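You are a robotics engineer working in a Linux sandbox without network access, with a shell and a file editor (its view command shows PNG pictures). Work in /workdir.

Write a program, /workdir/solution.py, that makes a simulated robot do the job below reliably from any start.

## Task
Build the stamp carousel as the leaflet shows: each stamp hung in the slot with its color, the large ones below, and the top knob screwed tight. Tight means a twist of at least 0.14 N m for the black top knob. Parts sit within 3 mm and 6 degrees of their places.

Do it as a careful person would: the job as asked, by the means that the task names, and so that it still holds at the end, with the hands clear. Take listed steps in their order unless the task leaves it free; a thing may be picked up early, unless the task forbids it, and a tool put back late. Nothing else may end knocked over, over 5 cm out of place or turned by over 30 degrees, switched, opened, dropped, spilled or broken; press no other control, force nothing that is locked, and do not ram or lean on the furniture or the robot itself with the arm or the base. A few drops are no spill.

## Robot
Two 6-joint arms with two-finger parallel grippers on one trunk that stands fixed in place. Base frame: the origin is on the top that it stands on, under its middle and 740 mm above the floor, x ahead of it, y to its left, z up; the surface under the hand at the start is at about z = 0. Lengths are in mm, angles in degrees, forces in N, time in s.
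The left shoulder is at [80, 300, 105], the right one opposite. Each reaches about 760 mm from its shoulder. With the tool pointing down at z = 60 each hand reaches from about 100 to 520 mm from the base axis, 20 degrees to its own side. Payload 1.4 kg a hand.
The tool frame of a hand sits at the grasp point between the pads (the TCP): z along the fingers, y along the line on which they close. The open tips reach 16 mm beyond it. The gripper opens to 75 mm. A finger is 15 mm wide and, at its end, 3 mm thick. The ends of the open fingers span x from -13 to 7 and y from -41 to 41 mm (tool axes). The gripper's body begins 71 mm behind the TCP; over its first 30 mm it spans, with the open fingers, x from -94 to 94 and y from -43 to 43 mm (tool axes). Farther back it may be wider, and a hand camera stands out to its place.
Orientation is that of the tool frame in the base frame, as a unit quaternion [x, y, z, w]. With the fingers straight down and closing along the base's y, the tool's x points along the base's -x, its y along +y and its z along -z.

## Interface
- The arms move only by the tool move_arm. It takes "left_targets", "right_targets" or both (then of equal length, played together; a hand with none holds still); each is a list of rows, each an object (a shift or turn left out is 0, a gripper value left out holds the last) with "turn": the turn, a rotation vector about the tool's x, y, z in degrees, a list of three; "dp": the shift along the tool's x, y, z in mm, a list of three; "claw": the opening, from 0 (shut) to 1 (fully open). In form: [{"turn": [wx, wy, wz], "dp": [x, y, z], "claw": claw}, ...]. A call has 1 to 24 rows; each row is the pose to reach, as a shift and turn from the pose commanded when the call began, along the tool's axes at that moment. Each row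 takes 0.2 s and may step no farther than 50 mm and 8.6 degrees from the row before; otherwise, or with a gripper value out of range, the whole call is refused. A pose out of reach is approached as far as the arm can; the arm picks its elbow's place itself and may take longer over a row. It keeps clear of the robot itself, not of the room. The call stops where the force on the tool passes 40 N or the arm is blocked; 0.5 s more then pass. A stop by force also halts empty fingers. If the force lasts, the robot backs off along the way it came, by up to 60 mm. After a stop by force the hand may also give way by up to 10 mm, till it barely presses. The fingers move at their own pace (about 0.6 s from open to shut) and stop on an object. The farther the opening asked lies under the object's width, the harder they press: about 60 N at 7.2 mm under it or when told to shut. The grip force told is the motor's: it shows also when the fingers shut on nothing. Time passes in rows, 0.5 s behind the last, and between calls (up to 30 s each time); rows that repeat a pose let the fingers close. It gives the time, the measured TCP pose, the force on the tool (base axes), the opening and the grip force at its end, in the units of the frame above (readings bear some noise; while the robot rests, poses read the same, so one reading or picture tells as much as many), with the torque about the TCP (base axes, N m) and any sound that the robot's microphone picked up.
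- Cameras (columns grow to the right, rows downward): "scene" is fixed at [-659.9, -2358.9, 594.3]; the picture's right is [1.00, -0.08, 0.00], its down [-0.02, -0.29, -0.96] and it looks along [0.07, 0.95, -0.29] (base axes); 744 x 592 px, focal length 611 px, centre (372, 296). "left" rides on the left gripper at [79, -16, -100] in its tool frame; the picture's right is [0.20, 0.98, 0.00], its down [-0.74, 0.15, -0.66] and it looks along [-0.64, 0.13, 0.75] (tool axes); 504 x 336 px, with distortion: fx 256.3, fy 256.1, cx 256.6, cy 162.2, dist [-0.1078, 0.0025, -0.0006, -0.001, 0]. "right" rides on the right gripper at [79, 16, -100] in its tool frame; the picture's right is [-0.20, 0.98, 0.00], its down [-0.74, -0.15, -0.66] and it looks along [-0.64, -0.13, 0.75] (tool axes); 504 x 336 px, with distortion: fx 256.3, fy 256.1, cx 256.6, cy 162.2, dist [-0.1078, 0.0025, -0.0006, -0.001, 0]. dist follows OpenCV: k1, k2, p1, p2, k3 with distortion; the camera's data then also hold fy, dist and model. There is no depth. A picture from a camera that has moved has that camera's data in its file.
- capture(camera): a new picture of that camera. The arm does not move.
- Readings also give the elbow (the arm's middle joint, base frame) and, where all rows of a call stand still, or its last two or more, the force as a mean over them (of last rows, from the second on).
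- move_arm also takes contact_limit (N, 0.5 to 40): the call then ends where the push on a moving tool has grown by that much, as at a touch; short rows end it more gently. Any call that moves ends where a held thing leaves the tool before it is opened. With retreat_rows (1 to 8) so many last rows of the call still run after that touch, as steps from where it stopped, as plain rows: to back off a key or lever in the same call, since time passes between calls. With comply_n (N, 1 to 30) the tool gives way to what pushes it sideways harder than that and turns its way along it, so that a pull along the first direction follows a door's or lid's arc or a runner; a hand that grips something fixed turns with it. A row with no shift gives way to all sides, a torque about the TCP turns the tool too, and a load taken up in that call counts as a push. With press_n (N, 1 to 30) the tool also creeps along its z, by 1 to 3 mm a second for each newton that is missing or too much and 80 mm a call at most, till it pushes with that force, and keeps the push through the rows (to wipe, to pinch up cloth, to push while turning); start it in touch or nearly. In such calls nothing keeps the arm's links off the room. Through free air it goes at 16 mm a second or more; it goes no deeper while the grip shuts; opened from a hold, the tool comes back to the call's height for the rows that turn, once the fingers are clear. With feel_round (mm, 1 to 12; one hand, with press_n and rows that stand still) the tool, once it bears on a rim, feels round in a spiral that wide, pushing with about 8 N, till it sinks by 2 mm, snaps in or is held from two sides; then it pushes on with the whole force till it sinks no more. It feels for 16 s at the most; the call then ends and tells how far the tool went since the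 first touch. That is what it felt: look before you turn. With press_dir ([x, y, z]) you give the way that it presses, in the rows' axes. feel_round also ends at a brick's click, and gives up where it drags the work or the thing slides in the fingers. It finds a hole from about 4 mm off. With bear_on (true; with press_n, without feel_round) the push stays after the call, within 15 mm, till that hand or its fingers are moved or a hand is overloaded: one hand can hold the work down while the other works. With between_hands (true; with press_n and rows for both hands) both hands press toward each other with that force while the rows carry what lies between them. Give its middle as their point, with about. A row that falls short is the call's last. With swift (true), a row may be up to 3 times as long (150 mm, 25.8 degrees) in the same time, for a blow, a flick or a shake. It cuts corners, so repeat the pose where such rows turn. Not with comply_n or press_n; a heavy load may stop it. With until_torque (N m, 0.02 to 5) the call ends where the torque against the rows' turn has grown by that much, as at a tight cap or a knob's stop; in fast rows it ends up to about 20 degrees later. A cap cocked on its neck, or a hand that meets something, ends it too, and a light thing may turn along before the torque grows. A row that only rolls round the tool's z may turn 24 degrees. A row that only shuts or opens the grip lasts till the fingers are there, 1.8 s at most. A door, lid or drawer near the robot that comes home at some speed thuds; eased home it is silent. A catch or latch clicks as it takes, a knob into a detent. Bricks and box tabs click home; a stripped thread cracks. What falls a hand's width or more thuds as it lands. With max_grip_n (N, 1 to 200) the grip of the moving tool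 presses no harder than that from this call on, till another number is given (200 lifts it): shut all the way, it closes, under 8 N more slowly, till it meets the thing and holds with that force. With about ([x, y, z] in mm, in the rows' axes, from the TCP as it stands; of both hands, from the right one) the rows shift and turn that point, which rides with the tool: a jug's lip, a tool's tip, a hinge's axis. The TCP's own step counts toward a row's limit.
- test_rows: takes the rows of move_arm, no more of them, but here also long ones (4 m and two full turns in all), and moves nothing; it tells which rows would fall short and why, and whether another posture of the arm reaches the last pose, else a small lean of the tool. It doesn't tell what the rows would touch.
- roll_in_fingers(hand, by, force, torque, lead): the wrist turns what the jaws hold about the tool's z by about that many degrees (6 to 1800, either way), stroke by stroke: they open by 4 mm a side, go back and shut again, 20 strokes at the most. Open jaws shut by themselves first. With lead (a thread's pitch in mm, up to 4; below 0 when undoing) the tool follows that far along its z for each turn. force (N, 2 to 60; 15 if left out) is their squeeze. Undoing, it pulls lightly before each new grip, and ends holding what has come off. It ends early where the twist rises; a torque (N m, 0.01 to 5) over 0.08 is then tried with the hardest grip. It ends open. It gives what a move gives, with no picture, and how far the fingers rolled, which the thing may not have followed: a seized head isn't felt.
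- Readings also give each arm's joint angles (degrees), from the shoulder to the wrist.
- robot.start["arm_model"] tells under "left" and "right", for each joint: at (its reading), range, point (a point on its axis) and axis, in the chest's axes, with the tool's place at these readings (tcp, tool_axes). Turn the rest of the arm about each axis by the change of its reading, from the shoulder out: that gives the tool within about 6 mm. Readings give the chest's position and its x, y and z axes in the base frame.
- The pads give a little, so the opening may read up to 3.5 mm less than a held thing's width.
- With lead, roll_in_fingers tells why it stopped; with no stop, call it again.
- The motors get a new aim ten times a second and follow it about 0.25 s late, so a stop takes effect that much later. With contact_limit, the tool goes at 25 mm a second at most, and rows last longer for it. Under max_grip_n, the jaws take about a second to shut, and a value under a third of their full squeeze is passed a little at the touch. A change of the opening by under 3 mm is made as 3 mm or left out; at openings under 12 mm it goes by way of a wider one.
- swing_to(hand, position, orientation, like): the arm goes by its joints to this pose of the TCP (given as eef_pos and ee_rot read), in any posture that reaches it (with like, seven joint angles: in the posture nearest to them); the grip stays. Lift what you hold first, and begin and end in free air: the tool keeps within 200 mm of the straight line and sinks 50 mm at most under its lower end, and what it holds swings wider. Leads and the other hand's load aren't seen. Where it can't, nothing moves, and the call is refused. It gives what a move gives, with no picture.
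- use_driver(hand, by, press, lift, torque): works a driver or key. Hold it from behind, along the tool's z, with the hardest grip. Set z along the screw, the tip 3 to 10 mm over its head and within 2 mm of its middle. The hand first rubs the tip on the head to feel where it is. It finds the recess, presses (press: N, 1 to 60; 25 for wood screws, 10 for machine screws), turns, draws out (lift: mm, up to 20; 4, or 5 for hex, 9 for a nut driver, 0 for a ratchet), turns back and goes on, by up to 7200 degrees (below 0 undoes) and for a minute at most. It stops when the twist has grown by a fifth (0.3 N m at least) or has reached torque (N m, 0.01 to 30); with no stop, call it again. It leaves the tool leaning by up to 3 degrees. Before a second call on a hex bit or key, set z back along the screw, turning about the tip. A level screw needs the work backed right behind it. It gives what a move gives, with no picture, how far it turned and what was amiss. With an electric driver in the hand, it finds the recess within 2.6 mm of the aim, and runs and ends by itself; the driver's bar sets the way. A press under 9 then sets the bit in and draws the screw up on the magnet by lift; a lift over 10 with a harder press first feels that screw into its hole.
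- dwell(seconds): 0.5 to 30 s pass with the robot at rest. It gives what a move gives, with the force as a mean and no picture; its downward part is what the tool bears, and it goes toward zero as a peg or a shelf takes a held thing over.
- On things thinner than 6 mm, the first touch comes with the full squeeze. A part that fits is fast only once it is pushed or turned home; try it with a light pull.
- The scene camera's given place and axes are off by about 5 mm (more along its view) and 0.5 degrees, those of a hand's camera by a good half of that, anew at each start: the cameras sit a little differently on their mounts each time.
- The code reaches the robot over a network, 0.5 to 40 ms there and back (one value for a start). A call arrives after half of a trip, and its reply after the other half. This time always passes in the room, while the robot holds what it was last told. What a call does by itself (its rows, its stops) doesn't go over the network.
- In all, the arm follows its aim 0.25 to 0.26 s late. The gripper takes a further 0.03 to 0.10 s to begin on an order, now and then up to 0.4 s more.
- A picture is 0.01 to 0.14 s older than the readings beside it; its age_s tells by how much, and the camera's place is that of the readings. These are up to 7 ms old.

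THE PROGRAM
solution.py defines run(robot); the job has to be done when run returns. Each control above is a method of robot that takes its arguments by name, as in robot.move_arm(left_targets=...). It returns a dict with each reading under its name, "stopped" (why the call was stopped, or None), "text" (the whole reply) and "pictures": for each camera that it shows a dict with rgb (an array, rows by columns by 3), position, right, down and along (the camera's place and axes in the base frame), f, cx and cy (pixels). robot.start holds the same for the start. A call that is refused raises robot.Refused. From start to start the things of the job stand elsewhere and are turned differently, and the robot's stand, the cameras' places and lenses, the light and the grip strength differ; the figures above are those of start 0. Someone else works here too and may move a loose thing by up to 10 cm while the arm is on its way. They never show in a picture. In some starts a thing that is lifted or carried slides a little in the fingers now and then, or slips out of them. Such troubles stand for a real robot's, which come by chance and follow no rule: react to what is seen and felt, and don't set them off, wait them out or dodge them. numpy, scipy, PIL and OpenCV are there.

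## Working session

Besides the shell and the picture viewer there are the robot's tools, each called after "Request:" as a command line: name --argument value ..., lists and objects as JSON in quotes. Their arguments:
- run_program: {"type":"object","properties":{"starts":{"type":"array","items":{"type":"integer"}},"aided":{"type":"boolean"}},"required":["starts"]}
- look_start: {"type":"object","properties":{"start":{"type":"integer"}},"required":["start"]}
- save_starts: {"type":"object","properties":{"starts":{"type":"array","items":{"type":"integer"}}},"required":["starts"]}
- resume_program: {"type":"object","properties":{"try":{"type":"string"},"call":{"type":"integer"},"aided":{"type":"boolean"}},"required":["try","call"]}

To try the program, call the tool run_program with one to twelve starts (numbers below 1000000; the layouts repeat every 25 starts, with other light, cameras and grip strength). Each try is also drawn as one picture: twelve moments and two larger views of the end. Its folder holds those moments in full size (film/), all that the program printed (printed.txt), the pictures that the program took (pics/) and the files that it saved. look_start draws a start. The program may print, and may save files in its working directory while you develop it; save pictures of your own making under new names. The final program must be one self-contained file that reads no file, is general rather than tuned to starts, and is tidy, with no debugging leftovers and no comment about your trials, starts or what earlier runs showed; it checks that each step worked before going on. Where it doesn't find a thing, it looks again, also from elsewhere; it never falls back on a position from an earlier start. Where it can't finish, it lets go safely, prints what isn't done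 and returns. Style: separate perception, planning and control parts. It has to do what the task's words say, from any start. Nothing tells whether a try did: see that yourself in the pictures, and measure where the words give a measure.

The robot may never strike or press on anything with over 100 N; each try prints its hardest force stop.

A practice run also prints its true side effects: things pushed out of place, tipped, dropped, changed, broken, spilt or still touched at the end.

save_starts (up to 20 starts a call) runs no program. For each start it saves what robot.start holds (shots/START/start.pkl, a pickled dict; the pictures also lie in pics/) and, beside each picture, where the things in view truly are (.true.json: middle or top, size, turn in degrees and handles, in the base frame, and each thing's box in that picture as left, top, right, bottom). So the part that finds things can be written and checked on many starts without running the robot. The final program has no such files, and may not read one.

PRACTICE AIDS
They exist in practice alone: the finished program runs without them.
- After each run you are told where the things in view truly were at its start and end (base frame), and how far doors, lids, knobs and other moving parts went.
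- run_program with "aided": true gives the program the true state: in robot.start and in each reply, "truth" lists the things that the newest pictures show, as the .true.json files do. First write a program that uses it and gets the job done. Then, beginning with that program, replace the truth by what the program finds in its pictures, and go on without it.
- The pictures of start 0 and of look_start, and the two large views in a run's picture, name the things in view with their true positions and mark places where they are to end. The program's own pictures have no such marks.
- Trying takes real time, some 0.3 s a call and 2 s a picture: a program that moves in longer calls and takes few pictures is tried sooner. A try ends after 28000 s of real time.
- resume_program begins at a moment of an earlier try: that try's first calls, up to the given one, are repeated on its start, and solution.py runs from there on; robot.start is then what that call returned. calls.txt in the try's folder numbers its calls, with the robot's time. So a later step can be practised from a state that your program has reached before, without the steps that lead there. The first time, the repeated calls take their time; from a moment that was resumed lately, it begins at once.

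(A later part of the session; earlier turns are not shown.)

```bash
cd /workdir && cat src/a_geometry.py src/b_arm.py src/c_parts.py
```

```text
import copy
import functools
import itertools
from contextlib import contextmanager, suppress
from dataclasses import dataclass, field, replace

import cv2
import numpy as np
from scipy.optimize import linear_sum_assignment
from scipy.spatial.transform import Rotation

# ======================================================================================
# Geometry. Lengths are in mm, angles in degrees; poses are 4 x 4 matrices (or stacks).
# ======================================================================================

RAD = np.pi / 180
UP = np.array([0.0, 0.0, 1.0])


def rot(axis, angle):
    """Rotation matrices about the axis 0, 1 or 2, for one angle or an array of them."""
    angle = np.asarray(angle, float) * RAD
    i, j = (axis + 1) % 3, (axis + 2) % 3
    matrix = np.zeros(angle.shape + (3, 3))
    matrix[..., axis, axis] = 1
    matrix[..., i, i] = matrix[..., j, j] = np.cos(angle)
    matrix[..., j, i] = np.sin(angle)
    matrix[..., i, j] = -np.sin(angle)
    return matrix


def frame(rotation=np.eye(3), position=(0.0, 0.0, 0.0)):
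    rotation, position = np.asarray(rotation, float), np.asarray(position, float)
    pose = np.zeros(np.broadcast_shapes(rotation.shape[:-2], position.shape[:-1]) + (4, 4))
    pose[..., :3, :3] = rotation
    pose[..., :3, 3] = position
    pose[..., 3, 3] = 1
    return pose


def standing(x, y, z=0.0, yaw=0.0):
    return frame(rot(2, yaw), np.stack(np.broadcast_arrays(x, y, z), -1))


def inverse(pose):
    back = np.swapaxes(pose[..., :3, :3], -1, -2)
    return frame(back, -(back @ pose[..., :3, 3:])[..., 0])


def apply(pose, points):
    """Points (n x 3) of a pose's frame in the parent frame, for each pose of a stack."""
    return np.asarray(points, float) @ np.swapaxes(pose[..., :3, :3], -1, -2) + pose[..., None, :3, 3]


def shifted(pose, shift):
    return frame(pose[..., :3, :3], pose[..., :3, 3] + shift)


def from_twist(twist):
    """The pose for a shift and a rotation vector, given as six numbers."""
    return frame(Rotation.from_rotvec(twist[..., 3:], degrees=True).as_matrix(), twist[..., :3])


def to_twist(pose):
    return np.concatenate([pose[..., :3, 3], Rotation.from_matrix(pose[..., :3, :3]).as_rotvec(degrees=True)], -1)


def gap(a, b):
    """Distance and angle between two poses."""
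    twist = to_twist(inverse(a) @ b)
    return np.linalg.norm(twist[:3]), np.linalg.norm(twist[3:])


def between(a, b, shares):
    """Poses on the straight way from a to b."""
    return a @ from_twist(np.outer(shares, to_twist(inverse(a) @ b)))


def heading(vector):
    return np.arctan2(vector[..., 1], vector[..., 0]) / RAD


def direction(angle):
    return rot(2, angle)[..., 0]


def yaw_of(pose):
    return heading(pose[..., :3, 0])


def lean_of(pose):
    return np.arccos(np.clip(pose[..., 2, 2], -1, 1)) / RAD


def wrap(angle, period=360):
    return (angle + period / 2) % period - period / 2


def unit(vectors):
    return vectors / np.maximum(np.linalg.norm(vectors, axis=-1, keepdims=True), 1e-9)


def circle(radius, z=0.0, count=32, centre=(0.0, 0.0)):
    return direction(np.arange(count) * 360 / count) * radius + [centre[0], centre[1], z]


def box(x, y, z):
    return np.array(list(itertools.product(x, y, z)), float)


def column(points):
    """The upright cylinder (x, y, radius, bottom, top) around the points."""
    centre = (points.min(0) + points.max(0)) / 2
    return np.r_[centre[:2], np.linalg.norm(points[:, :2] - centre[:2], axis=1).max(),
                 points[:, 2].min(), points[:, 2].max()]


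# ======================================================================================
# The arms. Joints are counted so that both arms are alike, each in the frame of its base.
# ======================================================================================

SIDES = {"left": 1, "right": -1}
JOINT_LOW = np.array([-148.0, -88.0, 2.0, -88.0, -88.0, -118.0])
JOINT_HIGH = np.array([148.0, 118.0, 175.0, 88.0, 88.0, 118.0])
JOINT_LEVERS = np.array([7, 7, 6, 4, 4, 2.5])
SHOULDER = np.array([20.0, 0.0, 105.0])
UPPER_ARM, FOREARM, FOREARM_BEND, WRIST = 264.0, 252.24, 13.76, 74.0
TOOL_OFFSET = np.array([44.0, 0.0, 166.3])
FULL_OPENING, SHUT = 75.0, 3.0
# A finger, layer by layer in the tool's frame: z, its least x and its thickness.
FINGER = np.array([(-64, -56, 26), (-45, -58, 21.5), (-12, -29, 7.5), (1.5, -17, 5.2), (16, -3, 2.7)])
FINGER_EDGE = 7.5


def arm_base(hand):
    return standing(60.0, 300.0 * SIDES[hand])


def parked(hand):
    return np.array([20.0 * SIDES[hand], -38, 100, 80, 0, 0])


def body_room(x, y, z):
    """The distance to the robot's fixed pieces: the arms' bases, and the mast with its stand."""
    def beyond(*axes):
        return np.sqrt(sum(np.maximum(axis, 0) ** 2 for axis in axes))

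    base = arm_base("left")[:3, 3]
    return np.min([beyond(abs(x - base[0]) - 38, abs(abs(y) - base[1]) - 102, z - 68),
                   beyond(np.hypot(x, y) - 55, z - 75), beyond(np.hypot(x + 42, y) - 56)], 0)


def links(joints):
    """The shoulder, elbow, forearm's end and wrist, and the pose of the tool."""
    q = np.moveaxis(np.asarray(joints, float), -1, 0)
    swivel = rot(2, q[0])
    palm = swivel @ rot(1, q[1] + q[2] + q[3])
    shoulder = swivel @ SHOULDER
    elbow = shoulder + (swivel @ rot(1, q[1]))[..., 2] * UPPER_ARM
    knuckle = elbow + (swivel @ rot(1, q[1] + q[2] - FOREARM_BEND))[..., 2] * FOREARM
    wrist = knuckle + palm[..., 2] * WRIST
    rotation = palm @ rot(0, q[4]) @ rot(2, q[5])
    return np.stack([shoulder, elbow, knuckle, wrist], -2), frame(rotation, wrist + rotation @ TOOL_OFFSET)


def solve_joints(pose):
    """The joints for a pose of the tool, elbow up; NaN where the arm is too short."""
    wrist = pose[..., :3, 3] - pose[..., :3, :3] @ TOOL_OFFSET
    swivel = heading(wrist)
    turn = rot(2, -swivel) @ pose[..., :3, :3]
    pitch = np.arctan2(turn[..., 0, 2], turn[..., 2, 2]) / RAD % 360
    out = np.hypot(wrist[..., 0], wrist[..., 1]) - SHOULDER[0] - WRIST * np.sin(pitch * RAD)
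    up = wrist[..., 2] - SHOULDER[2] - WRIST * np.cos(pitch * RAD)
    cosine = (out ** 2 + up ** 2 - UPPER_ARM ** 2 - FOREARM ** 2) / (2 * UPPER_ARM * FOREARM)
    bend = np.arccos(np.where(abs(cosine) < 1, cosine, np.nan))
    lift = (np.arctan2(out, up) - np.arctan2(FOREARM * np.sin(bend), UPPER_ARM + FOREARM * cosine)) / RAD
    elbow = bend / RAD + FOREARM_BEND
    sway = np.arcsin(np.clip(-turn[..., 1, 2], -1, 1)) / RAD
    roll = np.arctan2(turn[..., 1, 0], turn[..., 1, 1]) / RAD
    return np.stack([swivel, lift, elbow, pitch - lift - elbow, sway, roll], -1)


def joint_room(joints):
    """How far the joints are from their nearest limit; negative where there is no solution."""
    return np.nan_to_num(np.minimum(joints - JOINT_LOW, JOINT_HIGH - joints).min(-1), nan=-90)


def gravity_load(joints, own=1.0, payload=0.0):
    """The torque in N m on each joint from the arm's own weight and from a payload in kg."""
    points, tool = links(joints)
    shoulder, elbow, knuckle, wrist = np.moveaxis(points, -2, 0)
    weights = [((shoulder + elbow) / 2, 1.2), ((elbow + knuckle) / 2, 1.0), (knuckle, 0.4), (wrist, 0.4),
               (wrist + 60 * tool[..., :3, 2], 0.6)]
    weights = [(centre, own * mass) for centre, mass in weights] + [(tool[..., :3, 3], payload)]
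    pitch_axis = rot(2, joints[..., 0])[..., 1]
    sway_axis = np.cross(pitch_axis, wrist - knuckle) / WRIST
    load = np.zeros(joints.shape)
    for joint, pivot, axis, first in ((1, shoulder, pitch_axis, 0), (2, elbow, pitch_axis, 1),
                                      (3, knuckle, pitch_axis, 3), (4, wrist, sway_axis, 4)):
        moment = sum((centre - pivot) * mass for centre, mass in weights[first:]) * 9.81e-3
        load[..., joint] = moment[..., 0] * axis[..., 1] - moment[..., 1] * axis[..., 0]
    return load


def finger_hulls(opening):
    corners = np.array([corner for z, back, thick in FINGER for corner in
                        ((back, 0, z), (back, 3, z), (FINGER_EDGE, 0, z), (FINGER_EDGE, thick, z))])
    return [(corners + [0, opening / 2, 0]) * [1, side, 1] for side in (-1, 1)]


def tool_pose(position, yaw, tilt):
    """The tool pointing down, then tilted toward the heading yaw; the jaws close level."""
    return frame(rot(2, yaw) @ rot(1, 180 - np.asarray(tilt, float)), position)


class ArmModel:
    """Where the tool and its camera truly are for given readings of the joints."""

    BASE, OFFSET, FLEX, PLAY, MOUNT = (slice(start, start + 6) for start in range(0, 30, 6))
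    USUAL = np.r_[np.zeros(12), 0, 0.04, 0.04, 0.3, 0.75, 0, -0.18, -0.05, -0.05, -0.05, -0.14, -0.1, np.zeros(6)]
    SPREAD = np.r_[15, 10, 5, 1.5, 1.5, 0.01, 2, 2, 2, 4, 3, 3, 0.001, 0.03, 0.03, 0.3, 0.4, 0.001,
                   0.08, 0.06, 0.06, 0.08, 0.08, 0.08, 2.5, 2.5, 2.5, 0.4, 0.4, 0.4]

    def __init__(self, hand, errors=USUAL):
        self.hand = hand
        self.revise(errors)

    def revise(self, errors):
        side = SIDES[self.hand]
        axes = np.c_[[0.203 * side, 0.979, 0], [-0.739, 0.152 * side, -0.656], [-0.642, 0.134 * side, 0.755]]
        mount = frame(Rotation.from_matrix(axes).as_matrix(), [79, -16 * side, -100])
        self.errors = errors
        self.base = arm_base(self.hand) @ from_twist(errors[self.BASE])
        self.mount = mount @ from_twist(errors[self.MOUNT])

    def _slip(self, joints, sense):
        errors = self.errors
        return errors[self.OFFSET] + errors[self.FLEX] * gravity_load(joints) + errors[self.PLAY] * sense

    def links(self, joints, sense=0.0):
        """sense is, for each joint, the way that its motor last pushed (-1 to 1)."""
        points, tool = links(joints + self._slip(joints, sense))
        return apply(self.base, points), self.base @ tool

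    def tool(self, joints, sense=0.0):
        return self.links(joints, sense)[1]

    def camera(self, joints, sense=0.0):
        return self.tool(joints, sense) @ self.mount

    def hides(self, joints, point):
        """Whether the arm's shoulder or upper arm is between its camera and a point."""
        points, tool = self.links(joints)
        eye = (tool @ self.mount)[..., None, :3, 3]
        centres, ray = np.array([[5, 0], [4, 1], [3, 2], [2, 3]]) / 5 @ points[..., :2, :] - eye, point - eye
        share = np.clip(np.sum(centres * ray, -1) / np.sum(ray ** 2, -1), 0, 1)
        return np.any(np.linalg.norm(centres - share[..., None] * ray, axis=-1) < [66, 48, 46, 46], -1)

    def joints(self, pose, sense=0.0):
        true = solve_joints(inverse(self.base) @ pose)
        return true - self._slip(true - self.errors[self.OFFSET], sense)


# ======================================================================================
# The kit. A part's frame is on its axis, in its underside, with z up.
# ======================================================================================

@dataclass
class Solid:
    """A convex piece of a part. One without paint only hides what is behind it."""
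    points: np.ndarray
    paint: str

    def may_hide(self, other, eye):
        """Pieces are stacked along z, so the one on the eye's side of their border is in front."""
        low, high = self.points[:, 2].min(), self.points[:, 2].max()
        if low >= other.points[:, 2].max() - 0.01:
            return eye[2] > low
        return high <= other.points[:, 2].min() + 0.01 and eye[2] < high


@dataclass
class Mark:
    """An edge on a face: its points, the way out of its paint and the way the face looks."""
    points: np.ndarray
    outward: np.ndarray
    facing: np.ndarray
    paint: str


@dataclass
class Shape:
    """What can be seen of a part, the middle of its most striking piece, and what else is in the way."""
    solids: list
    marks: list
    middle: float
    discs: list = field(default_factory=list)

    @property
    def bulk(self):
        return [solid.points for solid in self.solids] + self.discs

    @property
    def points(self):
        return np.concatenate(self.bulk)

    def cloud(self):
        """Points all through the part, near enough together to stand for it in tests of room."""
        points = np.concatenate([(share * hull[:, None] + (1 - share) * hull).reshape(-1, 3)
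                                 for share in (1, 0.75, 0.5) for hull in self.bulk])
        return points[np.unique(points // max(9, self.radius / 5), axis=0, return_index=True)[1]]

    @property
    def radius(self):
        return np.linalg.norm(self.points[:, :2], axis=1).max()


def turned(paint, *rings, count=32):
    """A convex solid of revolution through the (radius, z) rings."""
    return Solid(np.concatenate([circle(radius, z, count) for radius, z in rings]), paint)


def ring(paint, radius, z, count=16, centre=(0.0, 0.0)):
    return Mark(circle(radius, z, count, centre), circle(1, 0, count), np.tile(UP, (count, 1)), paint)


def face_mark(paint, points, outward, facing):
    return Mark(points, *(np.tile(np.array(way, float), (len(points), 1)) for way in (outward, facing)), paint)


NECK, RUBBER_TOP, BLOCK_TOP, FLARE_TOP = 4.2, 3.0, 15.15, 21.0
BORE, PLATE_TOP, HUB_RADIUS, HUB_TOP = 4.5, 4.0, 12.0, 30.0
SLOT_HALF_WIDTH, SLOT_DEPTH, SEAT_INSET, DOT_RADIUS, DOT_INSET = 5.25, 23.25, 18.0, 8.5, 40.5
FOOT_RADIUS, FOOT_TOP, POST_RADIUS, POST_TOP, KNOB_START, PITCH = 60.0, 18.0, 4.0, 208.0, 204.0, 1.25


def stamp_shape(half_length, half_width, head_radius, head_bottom, close=False):
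    """A stamp with its label toward -y. Only close pictures tell the rubber and the label from the block."""
    def slab(paint, inset, *heights):
        return Solid(box(np.array([-1, 1]) * (half_length - 0.6 * inset), np.array([-1, 1]) * (half_width - inset),
                         heights), paint)

    top, end, face = head_bottom + 18.8, half_length - 1.65, [-half_width]
    handle = [turned("handle", (7.35, BLOCK_TOP), (NECK, FLARE_TOP)),
              turned("handle", (NECK, FLARE_TOP), (NECK, head_bottom)),
              turned("handle", (head_radius, head_bottom), (head_radius, top - 5.2),
                     (0.78 * head_radius, top - 1.7), (0.65 * head_radius, top))]
    if not close:
        return Shape([slab("wood", 0, 0, BLOCK_TOP)] + handle, [], head_bottom + 8)
    along, upward = np.linspace(1.3 - end, end - 1.3, int(half_length)), np.linspace(5.5, 11, 5)
    label = [face_mark("label", points, outward, (0, -1, 0)) for points, outward in (
        (box(along, face, [13.0]), UP), (box(along, face, [3.9]), -UP),
        (box([end], face, upward), (1, 0, 0)), (box([-end], face, upward), (-1, 0, 0)))]
    return Shape([slab("rubber", 0.7, 0, RUBBER_TOP), slab("wood", 0, RUBBER_TOP, BLOCK_TOP)] + handle, label,
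                 head_bottom + 8)


def wheel_shape(radius, slots):
    marks = [ring("bore", BORE, HUB_TOP), ring("plate", HUB_RADIUS, HUB_TOP, 24)]
    rim = direction(np.linspace(9, 360 / slots - 9, 12))
    flank = np.linspace(radius - SLOT_DEPTH + 5, radius - 7, 5)
    edges = np.concatenate([rim * radius, box(flank, [-SLOT_HALF_WIDTH], [0]), box(flank, [SLOT_HALF_WIDTH], [0]),
                            box([radius - SLOT_DEPTH], (-1.5, 0, 1.5), [0])]) + PLATE_TOP * UP
    outward = np.concatenate([rim, [[0, 1, 0]] * 5, [[0, -1, 0]] * 5, [[1, 0, 0]] * 3])
    for turn in rot(2, np.arange(slots) * 360 / slots):
        marks.append(ring("dot", DOT_RADIUS, PLATE_TOP, 16, turn[:2, 0] * (radius - DOT_INSET)))
        marks.append(Mark(edges @ turn.T, outward @ turn.T, np.tile(UP, (len(edges), 1)), "plate"))
    plate = turned("", (radius, 0), (radius, PLATE_TOP), (0.7 * radius, 0), (0.4 * radius, 0)).points
    return Shape([turned("", (HUB_RADIUS, PLATE_TOP), (HUB_RADIUS, HUB_TOP - 0.1))], marks, PLATE_TOP, [plate])


def tube_shape(paint, radius, height):
    return Shape([turned(paint, (radius, 0), (radius, height))], [ring("bore", BORE, height)], 0.6 * height)


STAMPS = {"large stamp": (18.5, 10.15, 11.2, 43.7), "small stamp": (12.1, 8.1, 9.25, 37.7)}
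WHEELS = {"large wheel": (88.0, 8), "small wheel": (70.0, 6)}
SHAPES = {**{kind: stamp_shape(*sizes) for kind, sizes in STAMPS.items()},
          **{kind: wheel_shape(*sizes) for kind, sizes in WHEELS.items()},
          "long sleeve": tube_shape("walnut", 11, 65), "short sleeve": tube_shape("walnut", 11, 45),
          "collar": tube_shape("brass", 14, 8),
          "knob": Shape([turned("black", (9, 0), (9, 15)), turned("black", (15, 15), (15, 26.3), (11.4, 29.3))], [], 22),
          "foot": Shape([turned("iron", (FOOT_RADIUS, 0), (FOOT_RADIUS, 8.4), (54, 10), (12, FOOT_TOP), count=64)],
                        [], 8, [turned("", (POST_RADIUS, FOOT_TOP), (POST_RADIUS, POST_TOP)).points])}
CLOSE_SHAPES = {**SHAPES, **{kind: stamp_shape(*sizes, close=True) for kind, sizes in STAMPS.items()}}
COLORS = {"red": (178, 50, 43), "orange": (211, 110, 36), "yellow": (211, 175, 41), "green": (67, 139, 65),
          "blue": (56, 84, 182), "teal": (50, 165, 160), "purple": (112, 66, 158), "pink": (229, 146, 177),
          "black": (40, 40, 40)}
LARGE_COLORS = ("red", "orange", "yellow", "green", "blue", "teal", "purple", "pink")
SMALL_COLORS = ("red", "orange", "yellow", "green", "blue", "black")
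PALETTES = {"large stamp": LARGE_COLORS, "large wheel": LARGE_COLORS,
            "small stamp": SMALL_COLORS, "small wheel": SMALL_COLORS}
COUNTS = {kind: len(PALETTES[kind]) if kind in STAMPS else 1 for kind in SHAPES}
# The leaflet: what goes on the post, in order, at which height, and which stamps a wheel carries.
SEATS = {"long sleeve": 18.0, "large wheel": 83.0, "short sleeve": 113.0, "small wheel": 158.0,
         "collar": 188.0, "knob": 196.0}
CARRIES = {"large wheel": "large stamp", "small wheel": "small stamp"}


def toppled(kind, spin, balance):
    """A part on its side with its middle over the origin: turned by spin about its axis, then tipped
    until the point of its axis at the height balance is as low as it gets."""
    shape = SHAPES[kind]
    poses = frame(rot(1, np.arange(60, 120, 0.5)) @ rot(2, spin)) @ standing(0, 0, -shape.middle)
    poses = shifted(poses, -apply(poses, shape.points)[..., 2].min(1)[:, None] * UP)
    return poses[np.argmin(apply(poses, [balance * UP])[:, 0, 2])]


LYING = {**{kind: [toppled(kind, spin, 24) for spin in (0, 90)] for kind in STAMPS},
         **{kind: [toppled(kind, 0, 24)] for kind in ("long sleeve", "short sleeve")},
         "knob": [toppled("knob", 0, balance) for balance in (10, 20)]}


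def rests_of(kind):
    """The ways in which a part can rest on the table, the two upright ones first."""
    return [rest @ turn for rest in [np.eye(4), *LYING.get(kind, ())] for turn in standing(0, 0, 0, [0, 180])]


def slot_pose(wheel, angle, out=0.0, up=0.0):
    """A stamp in the frame of a wheel of this kind: in the slot at that angle, its label outward."""
    radius, head_bottom = WHEELS[wheel][0], STAMPS[CARRIES[wheel]][3]
    return standing(0, 0, 0, angle) @ standing(radius - SEAT_INSET + out, 0, PLATE_TOP - head_bottom + up, 90)


def hung_shape(wheel, out=0.0, up=0.0):
    """A stamp at its slot, with the plate that hides some of it."""
    stamp = CLOSE_SHAPES[CARRIES[wheel]]
    plate = Solid(apply(inverse(slot_pose(wheel, 0, out, up)), SHAPES[wheel].discs[0]), "")
    return Shape(stamp.solids + [plate], stamp.marks, stamp.middle)
```

```bash
cd /workdir && cat src/d_view.py src/e_map.py
```

```text
# ======================================================================================
# Perception: pictures, outlines and fitting a shape to a picture
# ======================================================================================

class View:
    """A picture of a hand camera and how its arm stood. Points are given in the camera's frame."""

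    def __init__(self, picture, model, joints, sense, opening):
        self.model, self.joints, self.sense = model, joints, sense
        self.rgb = picture["rgb"].astype(np.float32)
        self.light = (self.rgb / 255) ** 2.2
        self.size = np.array(self.rgb.shape[1::-1])
        self.focal = np.array([picture["f"], picture.get("fy", picture["f"])], float)
        self.centre = np.array([picture["cx"], picture["cy"]], float)
        self.lens = np.array(picture.get("dist", np.zeros(5)), float)
        self.hidden = np.zeros(self.rgb.shape[:2], np.uint8)
        for hull in finger_hulls(opening):
            self.cover(self.hidden, apply(inverse(model.mount), hull), 4)
        self.hidden[int(0.78 * self.size[1]):, int(0.12 * self.size[0]):int(0.88 * self.size[0])] = 1

    @property
    def pose(self):
        return self.model.camera(self.joints, self.sense)

    def project(self, points):
        """Pixels of the points; what is far outside the picture stays outside."""
        flat = points[..., :2] / np.maximum(points[..., 2:], 1.0)
        x, y = flat[..., 0], flat[..., 1]
        k1, k2, p1, p2, k3 = self.lens
        r2 = np.minimum(x * x + y * y, 2.6)
        scale = 1 + r2 * (k1 + r2 * (k2 + r2 * k3))
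        near = r2 < 2.6
        bent = np.stack([x * scale + near * (2 * p1 * x * y + p2 * (r2 + 2 * x * x)),
                         y * scale + near * (2 * p2 * x * y + p1 * (r2 + 2 * y * y))], -1)
        return np.clip(bent * self.focal + self.centre, -5000, 5000)

    def locate(self, points):
        """Pixels of points that are given in the base frame, and their distances."""
        local = apply(inverse(self.pose), points.reshape(-1, 3)).reshape(points.shape)
        return np.where(local[..., 2:] > 20, self.project(local), -5000), np.linalg.norm(local, axis=-1)

    def sample(self, pixels, image=None):
        """Colors (or the values of another image of this size) at the pixels."""
        image = self.rgb if image is None else image
        shape = pixels.shape[:-1] + image.shape[2:]
        count = pixels.size // 2
        grid = np.zeros((count // 512 + 1, 512, 2), np.float32)
        grid.reshape(-1, 2)[:count] = pixels.reshape(-1, 2)
        values = cv2.remap(image, grid, None, cv2.INTER_LINEAR, borderMode=cv2.BORDER_REPLICATE)
        return values.reshape((-1,) + image.shape[2:])[:count].reshape(shape)

    def shows(self, pixels, border=3):
        inside = np.all((pixels >= border) & (pixels < self.size - 1 - border), -1)
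        at = np.clip(np.rint(pixels), 0, self.size - 1).astype(int)
        return inside & (self.hidden[at[..., 1], at[..., 0]] == 0)

    def cover(self, mask, points, margin=2):
        """Paints the convex hull of the points into the mask."""
        if points[:, 2].min() > 5:
            hull = cv2.convexHull(np.rint(self.project(points)).astype(np.int32))
            cv2.fillConvexPoly(mask, hull, 1)
            if margin:
                cv2.polylines(mask, [hull], True, 1, 2 * margin)

    def without(self, hulls, margin=2):
        """The same view with these convex things hidden as well."""
        other = copy.copy(self)
        other.hidden = self.hidden.copy()
        for points in hulls:
            self.cover(other.hidden, points, margin)
        return other


@dataclass
class Outline:
    """Samples of a shape's visible edges: where they are on the shape and in the picture."""
    points: np.ndarray
    pixels: np.ndarray
    normals: np.ndarray
    paints: np.ndarray

    def only(self, keep):
        return Outline(self.points[keep], self.pixels[keep], self.normals[keep], self.paints[keep])

    def uncrowded(self):
        """Without the samples that run so close beside the edge of a label that they merge with it."""
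        label = self.paints == "label"
        near = np.linalg.norm(self.pixels[:, None] - self.pixels[label], axis=2) < 2.8
        return self.only(label | ~np.any(near & (abs(self.normals @ self.normals[label].T) > 0.7), 1))


def outline(view, shape, pose, spacing=2.0):
    """The edges of a shape at this pose in the camera's frame; normals point out of the paint."""
    eye = inverse(pose)[:3, 3]
    hulls, parts = [], []
    for solid in shape.solids:
        pixels = view.project(apply(pose, solid.points))
        order = cv2.convexHull(pixels.astype(np.float32), returnPoints=False)[:, 0]
        corners = pixels[order]
        sides = np.roll(corners, -1, 0) - corners
        normals = unit(sides[:, ::-1] * [1, -1])
        hulls.append((corners, normals))
        if solid.paint:
            ends = np.r_[0, np.cumsum(np.linalg.norm(sides, axis=1))]
            count = int(np.clip(ends[-1] / spacing, 12, 160))
            along = np.interp((np.arange(count) + 0.5) / count * ends[-1], ends, np.arange(len(ends)))
            side = np.minimum(along.astype(int), len(order) - 1)
            first, second = solid.points[order[side]], solid.points[np.roll(order, -1)[side]]
            parts.append((solid, first + (second - first) * (along - side)[:, None], normals[side]))
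    for mark in shape.marks:
        seen = np.sum(unit(eye - mark.points) * mark.facing, 1) > 0.12
        points = mark.points[seen]
        step = view.project(apply(pose, points + 0.1 * np.cross(mark.facing, mark.outward)[seen]))
        pixels = view.project(apply(pose, points))
        normals = unit((step - pixels)[:, ::-1] * [1, -1])
        outward = view.project(apply(pose, points + 0.1 * mark.outward[seen])) - pixels
        parts.append((mark, points, normals * np.sign(np.sum(normals * outward, 1))[:, None]))
    kept = []
    for owner, points, normals in parts:
        pixels = view.project(apply(pose, points))
        keep = view.shows(pixels) & (apply(pose, points)[:, 2] > 20)
        for solid, (corners, sides) in zip(shape.solids, hulls):
            if solid is not owner and (solid.paint == owner.paint or solid.may_hide(owner, eye)):
                keep &= (pixels @ sides.T - np.sum(corners * sides, 1)).max(1, initial=-1) > 1.0
        kept.append((points[keep], pixels[keep], normals[keep], np.full(keep.sum(), owner.paint, object)))
    return Outline(*(np.concatenate(column) for column in zip(*kept))).uncrowded()


def find_edges(view, line, reach):
    """For each sample, the offset along its normal to the nearest clear edge, and its contrast."""
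    steps = np.arange(-reach - 2, reach + 2.01, 0.5)
    light = view.sample(line.pixels[:, None] + line.normals[:, None] * steps[:, None], view.light)
    shade = 255 * light ** (1 / 2.2)
    slope = np.linalg.norm(shade[:, 2:] - shade[:, :-2], axis=2)
    steps = steps[1:-1]
    peak = np.zeros(slope.shape, bool)
    peak[:, 3:-3] = (slope[:, 3:-3] >= slope[:, 2:-4]) & (slope[:, 3:-3] >= slope[:, 4:-2])
    merit = peak * slope / (slope + 15) * np.exp(-0.5 * (steps / reach) ** 2)
    best, each = merit.argmax(1), np.arange(len(merit))
    contrast = np.where(merit.max(1) > 0, slope[each, best], 0)
    rise = light[:, 2:] - light[:, :-2]
    rise = np.sum(rise * unit(rise[each, best])[:, None], 2) * (abs(steps - steps[best, None]) <= 1.5)
    weight = np.maximum(rise - 0.55 * rise.max(1, keepdims=True), 0)
    return (weight * steps).sum(1) / np.maximum(weight.sum(1), 1e-9), contrast


@dataclass
class Fit:
    """A shape's pose in the camera's frame and how well the picture supports it.

    pull is the twist by which the picture alone would move the pose on, and surprise tells how
    far the pose is from its prior, as a sum of squares in units of the slack.
    """
    pose: np.ndarray
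    information: np.ndarray
    pull: np.ndarray
    support: float
    samples: int
    surprise: float = 0.0

    @property
    def merit(self):
        return self.support - 0.004 * min(self.surprise, 30)


def fit_shape(view, shape, pose, slack, reaches=(5, 3, 2, 1.5), prior=None, pivot=np.eye(4)):
    """Moves the pose onto the picture's edges.

    slack gives how far the prior pose may be off, along and about the axes of a pivot on the shape.
    """
    prior = pose if prior is None else prior
    nudges = from_twist(0.01 * np.eye(6))
    scaled = to_twist(inverse(pivot) @ nudges @ pivot) / 0.01 / slack
    stiffness = scaled @ scaled.T
    for reach in reaches:
        line = outline(view, shape, pose)
        if len(line.points) < 10:
            return Fit(pose, np.zeros((6, 6)), np.zeros(6), 0.0, 0)
        offsets, contrast = find_edges(view, line, reach)
        moved = view.project(apply(pose @ nudges, line.points))
        jacobian = np.sum((moved - line.pixels) * line.normals, 2).T / 0.01
        trust = contrast ** 2 / (contrast ** 2 + 8.0 ** 2) / 0.5 ** 2
        away, step = to_twist(inverse(prior) @ pose), np.zeros(6)
        for scale in np.geomspace(reach * 0.6, max(0.35, reach * 0.15), 5):
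            weight = trust / (1 + ((offsets - jacobian @ step) / scale) ** 2) ** 2
            information = jacobian.T @ (jacobian * weight[:, None])
            step = np.linalg.solve(information + stiffness, jacobian.T @ (weight * offsets) - stiffness @ away)
        pose = pose @ from_twist(step)
    support = np.mean((abs(offsets - jacobian @ step) < 0.8) & (contrast > 5))
    pull = np.linalg.solve(information + 0.01 * np.eye(6), jacobian.T @ (weight * (offsets - jacobian @ step)))
    return Fit(pose, information, pull, support, len(offsets), (away + step) @ stiffness @ (away + step))


def best_fit(fits, enough):
    """The best of these fits, which are made one by one until one is good enough."""
    best = next(fits)
    while best.merit < enough and (fit := next(fits, None)):
        best = max(best, fit, key=lambda fit: fit.merit)
    return best


def fit_near(view, shape, pose, slack, pivot, slips, enough):
    """The fit of a shape that is most likely still at this pose, but may have made one of these slips."""
    starts = [(pose, (2.5, 2, 1.5))] + [(pose @ pivot @ slip @ inverse(pivot), (9, 6, 4, 3, 2, 1.5)) for slip in slips]
    return best_fit((fit_shape(view, shape, start, slack, reaches, pose, pivot) for start, reaches in starts), enough)


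# ======================================================================================
# Perception: one map of the table and the errors of both arms, from all that was seen
# ======================================================================================

class Place:
    """Where a part rested for a while: its x, y and yaw are refined as it is seen."""

    def __init__(self, pose, rest=np.eye(4)):
        level = pose @ inverse(rest)
        self.values, self.rest = np.r_[level[:2, 3], yaw_of(level)], rest

    @property
    def pose(self):
        return standing(*self.values[:2], 0, self.values[2]) @ self.rest


class Attached:
    """Where a part is that rides on something else with a pose: a hand, the post or a wheel."""

    def __init__(self, base, offset):
        self.base, self.offset = base, offset

    @property
    def pose(self):
        return self.base.pose @ self.offset


class Sighting:
    """The fit of a part at a place in one picture."""

    FLOOR = np.diag(np.square([0.3, 0.3, 0.3, 0.12, 0.12, 0.12]))

    def __init__(self, view, fit, place):
        self.model, self.joints, self.sense = view.model, view.joints, view.sense
        self.back, self.pull, self.place, self.rest = inverse(fit.pose), fit.pull, place, place.rest
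        spread = np.linalg.inv(0.25 * fit.information + 1e-4 * np.eye(6)) + self.FLOOR
        self.scale = np.linalg.inv(np.linalg.cholesky(spread))


class Map:
    def __init__(self):
        self.models = {hand: ArmModel(hand) for hand in SIDES}
        self.sightings = []

    def knows(self, model):
        """Whether this arm's camera has seen enough to tell how the arm truly stands."""
        return len({tuple(sighting.joints) for sighting in self.sightings if sighting.model is model}) >= 3

    @staticmethod
    def _misses(model, sightings):
        """How far each sighting lies from the map, in units of its own uncertainty, and the
        slopes of that by the model's errors and by the place's values."""
        joints, senses, backs, pulls, scales, rests, values = map(np.array, zip(*[
            (one.joints, one.sense, one.back, one.pull, one.scale, one.rest, one.place.values) for one in sightings]))

        def misses(errors, values):
            cameras = ArmModel(model.hand, errors).camera(joints, senses)
            seen = inverse(cameras) @ standing(values[:, 0], values[:, 1], 0, values[:, 2]) @ rests
            return np.einsum("nij,nj->ni", scales, to_twist(backs @ seen) - pulls)

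        now = misses(model.errors, values)
        nudged = [misses(model.errors + row[:-3], values + row[-3:]) for row in 0.001 * np.eye(len(model.errors) + 3)]
        return now, np.moveaxis(nudged - now, 0, -1) / 0.001

    def adjust(self, tolerances=(3,)):
        """Refines places and arm models; sightings far beyond the tolerance count for little."""
        places = list(dict.fromkeys(sighting.place for sighting in self.sightings))
        count = len(ArmModel.USUAL)
        index = {place: 2 * count + 3 * number + np.arange(3) for number, place in enumerate(places)}
        firmness = np.r_[np.tile(ArmModel.SPREAD, 2) ** -2.0, np.full(3 * len(places), 1e-4)]
        for tolerance in tolerances:
            normal, moment = np.diag(firmness), np.zeros(len(firmness))
            for first, model in zip((0, count), self.models.values()):
                moment[first:first + count] = (ArmModel.USUAL - model.errors) / ArmModel.SPREAD ** 2
                own = [sighting for sighting in self.sightings if sighting.model is model]
                for sighting, miss, slope in zip(own, *self._misses(model, own)) if own else ():
                    used = np.r_[first:first + count, index[sighting.place]]
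                    weight = 1 / (1 + miss @ miss / tolerance ** 2)
                    normal[np.ix_(used, used)] += weight * slope.T @ slope
                    moment[used] -= weight * slope.T @ miss
            step = np.linalg.solve(normal, moment)
            for first, model in zip((0, count), self.models.values()):
                model.revise(model.errors + step[first:first + count])
            for place in places:
                place.values = place.values + step[index[place]]
```

```bash
cd /workdir && cat src/f_find.py
```

```text
# ======================================================================================
# Perception: searching pictures for parts and reading their colors
# ======================================================================================

def table_grid(x, y, step):
    """Points (rows x columns x 3) on the table between these bounds."""
    return np.stack(np.meshgrid(np.arange(*x, step), np.arange(*y, step), [0.0], indexing="ij"), -1)[:, :, 0]


def peaks(grid, merit, apart, least):
    """The grid's points where the merit is the highest within so many steps, best first."""
    merit = merit.astype(np.float32)
    top = (merit >= cv2.dilate(merit, np.ones((2 * apart + 1,) * 2))) & (merit > least)
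    return grid[top][np.argsort(-merit[top])]


def disc_sums(values, weights, radius):
    """Over a disc around each cell: the weighted sum, the weights' sum and the area."""
    disc = cv2.getStructuringElement(cv2.MORPH_ELLIPSE, (2 * int(radius) + 1,) * 2).astype(np.float32)
    return np.array([cv2.filter2D(np.float32(cells), -1, disc, borderType=cv2.BORDER_CONSTANT)
                     for cells in (values * weights, weights)] + [np.full(values.shape, disc.sum())])


def find_wheel(view, kind, grid):
    """The best fit of a wheel anywhere on the table, even if the camera's place is known badly."""
    radius, slots = WHEELS[kind]
    cells = radius / (grid[1, 0, 0] - grid[0, 0, 0])
    pixels, distance = view.locate(grid)
    shade, shown = np.log(view.sample(pixels)[..., 2] + 10), view.shows(pixels) & (distance < 750)
    disc = disc_sums(shade, shown, cells)
    rim = disc_sums(shade, shown, 1.25 * cells) - disc
    contrast = disc[0] / np.maximum(disc[1], 1) - rim[0] / np.maximum(rim[1], 1)
    angles, fits = np.arange(0, 360, 2.5), []
    for spot in peaks(grid, contrast * (disc[1] > 0.55 * disc[2]) * (rim[1] > 0.4 * rim[2]), int(cells), 0.22)[:2]:
        pixels = view.locate(spot + direction(angles) * [[[radius - DOT_INSET]], [[radius - 12]]])[0]
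        shade, shown = view.sample(pixels).min(-1), view.shows(pixels)
        wave = np.sum(shown * (np.median(shade) - shade) * np.exp(1j * slots * angles * RAD))
        pose = inverse(view.pose) @ standing(*spot, np.angle(wave, deg=True) / slots)
        fits.append(fit_shape(view, SHAPES[kind], pose, (15, 15, 25, 4, 4, 6), (9, 7, 5, 3, 2, 1.5)))
    return max((fit for fit in fits if fit.support > 0.8 and fit.samples > 120), key=lambda fit: fit.support,
               default=None)


def blob_spots(views, grid, height, radius):
    """Places over which the pictures show a patch unlike what lies this far around it, best first."""
    total, weight = np.zeros((2,) + grid.shape[:2])
    for view in views:
        pixels, distance = view.locate(grid + height * UP)
        near = view.shows(pixels, border=8) & (distance < 700)
        pixels, distance = pixels[near], distance[near]
        stretch = np.sqrt(1 + np.sum(((pixels - view.centre) / view.focal) ** 2, 1))
        around = pixels + circle(radius, count=8)[:, None, :2] * (view.focal[0] * stretch / distance)[:, None]
        soft = cv2.GaussianBlur(np.log(view.rgb + 10), (0, 0), 0.075 * radius)
        contrast = np.sort(np.linalg.norm(view.sample(around, soft) - view.sample(pixels, soft), axis=-1), 0)[2]
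        trust = np.minimum(1, (400 / distance) ** 2)
        total[near] += trust * contrast / (contrast + 0.4)
        weight[near] += trust
    return peaks(grid, cv2.GaussianBlur(total / (weight + 0.5), (0, 0), 0.06 * radius), int(radius / 4), 0.12)


def align(views, shape, poses, reach):
    """Of these poses, each shifted over the table by up to reach, the one that best meets edges."""
    shifts = box(*[np.linspace(-reach, reach, int(reach) + 1)] * 2, [0])
    total, weight = np.zeros((2, len(poses), len(shifts)))
    for view in views:
        back = inverse(view.pose)
        for number, pose in enumerate(poses):
            line = outline(view, shape, back @ pose, spacing=3)
            if len(line.points) > 10:
                middle = apply(back @ pose, line.points).mean(0)
                pixels = line.pixels + (view.project(middle + shifts @ back[:3, :3].T) - view.project(middle))[:, None]
                step = np.clip(500 / middle[2], 1.2, 3) * line.normals
                contrast = np.linalg.norm(view.sample(pixels + step) - view.sample(pixels - step), axis=-1)
                shown = view.shows(pixels)
                total[number] += np.sum(shown * contrast / (contrast + 25), 1)
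                weight[number] += shown.sum(1)
    number, best = np.unravel_index(np.argmax(total / (weight + 10)), total.shape)
    return shifted(poses[number], shifts[best])


def trial(views, kind, spot, rest):
    """How well (0 to 1) the pictures agree on a part of this kind near the spot, and its place."""
    shape = SHAPES[kind]
    if lean_of(rest) > 45:
        pose = align(views, shape, standing(*spot, np.arange(0, 360, 12)) @ rest, 20)
        pose = align(views, shape, pose @ inverse(rest) @ standing(0, 0, 0, np.arange(-9, 10, 3)) @ rest, 4)
    else:
        pose = align(views, shape, [standing(*spot)], 30 if kind == "foot" else 14)
        if kind in STAMPS:
            pose = align(views, shape, pose @ standing(0, 0, 0, np.arange(0, 180, 15)), 4)
    slack, reaches = (4, (7, 5, 3, 2, 1.5)) if kind == "foot" else (1.5, (3, 2, 1.5))
    fits = [fit_shape(view, shape, inverse(view.pose) @ pose, (slack, slack, 1, 0.3, 0.3, 5), reaches, pivot=inverse(rest))
            for view in views]
    weights = np.minimum([fit.samples for fit in fits], 70)
    return weights @ [fit.support for fit in fits] / (weights.sum() + 8), Place(pose, rest)


def sight_quality(view, cameras, points, border=22):
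    """How well (0 to 1) each camera pose shows each point, with the lens and mask of this view."""
    local = apply(inverse(cameras), points)
    distance = np.linalg.norm(local, axis=-1)
    steep = (cameras[:, None, 2, 3] - points[:, 2]) / distance
    shown = view.shows(view.project(local), border) & (local[..., 2] > 20)
    return shown * np.minimum(1, (420 / distance) ** 2) * np.clip(steep / 0.6, 0, 1)


def patch_color(view, points, least=0.99):
    """The median color at points of the base frame; NaN if too few of them are shown."""
    pixels = view.locate(points)[0]
    shown = view.shows(pixels)
    return np.median(view.sample(pixels[shown]), 0) if shown.mean() >= least else np.full(3, np.nan)


def handle_color(view, kind, pose):
    radius, bottom = STAMPS[kind][2:]
    return patch_color(view, apply(pose, box(*[(-0.4 * radius, 0, 0.4 * radius)] * 2, (bottom + 5, bottom + 10))))


def dot_colors(view, kind, pose):
    """The colors of a wheel's dots, free of the cast that the white between them has."""
    radius, slots = WHEELS[kind]
    patch = circle(3.5, PLATE_TOP, 8, (radius - DOT_INSET, 0))
    colors = np.array([patch_color(view, apply(pose @ turn, patch))
                       for turn in standing(0, 0, 0, np.arange(2 * slots) * 180 / slots)])
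    whites = colors[1::2][np.isfinite(colors[1::2, 0])]
    return colors[::2] * 220 / (np.median(whites, 0) if len(whites) else np.nan)


def color_distances(colors, names):
    """How unlike each color is to each named one, whatever the brightness; 0 where none was seen."""
    both = np.vstack([colors, [COLORS[name] for name in names]])
    chroma = both - both.mean(1, keepdims=True)
    tints = chroma / (np.linalg.norm(chroma, axis=1) + 0.15 * both.max(1) + 3)[:, None]
    return np.nan_to_num(np.linalg.norm(tints[:len(colors), None] - tints[len(colors):], axis=2))


def median_color(colors):
    colors = np.reshape(colors, (-1, 3))
    colors = colors[np.isfinite(colors[:, 0])]
    return np.median(colors, 0) if len(colors) else np.full(3, np.nan)


def name_colors(colors, palette):
    """A different name of the palette for each color."""
    return [palette[index] for index in linear_sum_assignment(color_distances(colors, palette) ** 2)[1]]


def shows_block(view, shape, pose):
    """Whether enough of a stamp's block is in sight to tell how it is turned."""
    return bool(np.sum(outline(view, shape, pose).paints != "handle") >= 35)


def label_evidence(view, kind, pose):
    """Above 0 if the picture shows the label on the block's -y side or bare wood on its +y side.
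    The label is bluer than the wood of the block's top, and its print makes it uneven."""
    half_length, half_width = STAMPS[kind][:2]
    local = inverse(view.pose) @ pose
    eye = inverse(local)[:3, 3]

    def colors(points, above, margin):
        clear = view.without([apply(local, hull) for hull in SHAPES[kind].bulk if hull[0, 2] > above], margin)
        pixels = view.project(apply(local, points))
        return view.sample(pixels)[clear.shows(pixels)] + 1

    along = np.linspace(-0.75, 0.75, 15) * half_length
    face = colors(box(along, [np.sign(eye[1]) * half_width], np.linspace(6, 11, 5)), FLARE_TOP, 0)
    top = colors(box(1.1 * along, np.linspace(-0.7, 0.7, 5) * half_width, [BLOCK_TOP]), RUBBER_TOP, 1)
    if len(face) < 45:
        return 0.0
    blueness = [np.log(part[:, 2].sum() / part[:, 0].sum()) if len(part) > 14 else -0.62 for part in (face, top)]
    likeness = blueness[0] - 0.4 * blueness[1] + 0.6 * np.log(face.sum(1) + 7).std() + 0.29
    pixels_high = abs(unit(eye)[1]) * 10 * view.focal[0] / np.linalg.norm(eye)
    return -np.sign(eye[1]) * np.clip(likeness, -0.25, 0.25) * 0.7 * np.clip(pixels_high - 1.6, 0, 6) ** 2
```

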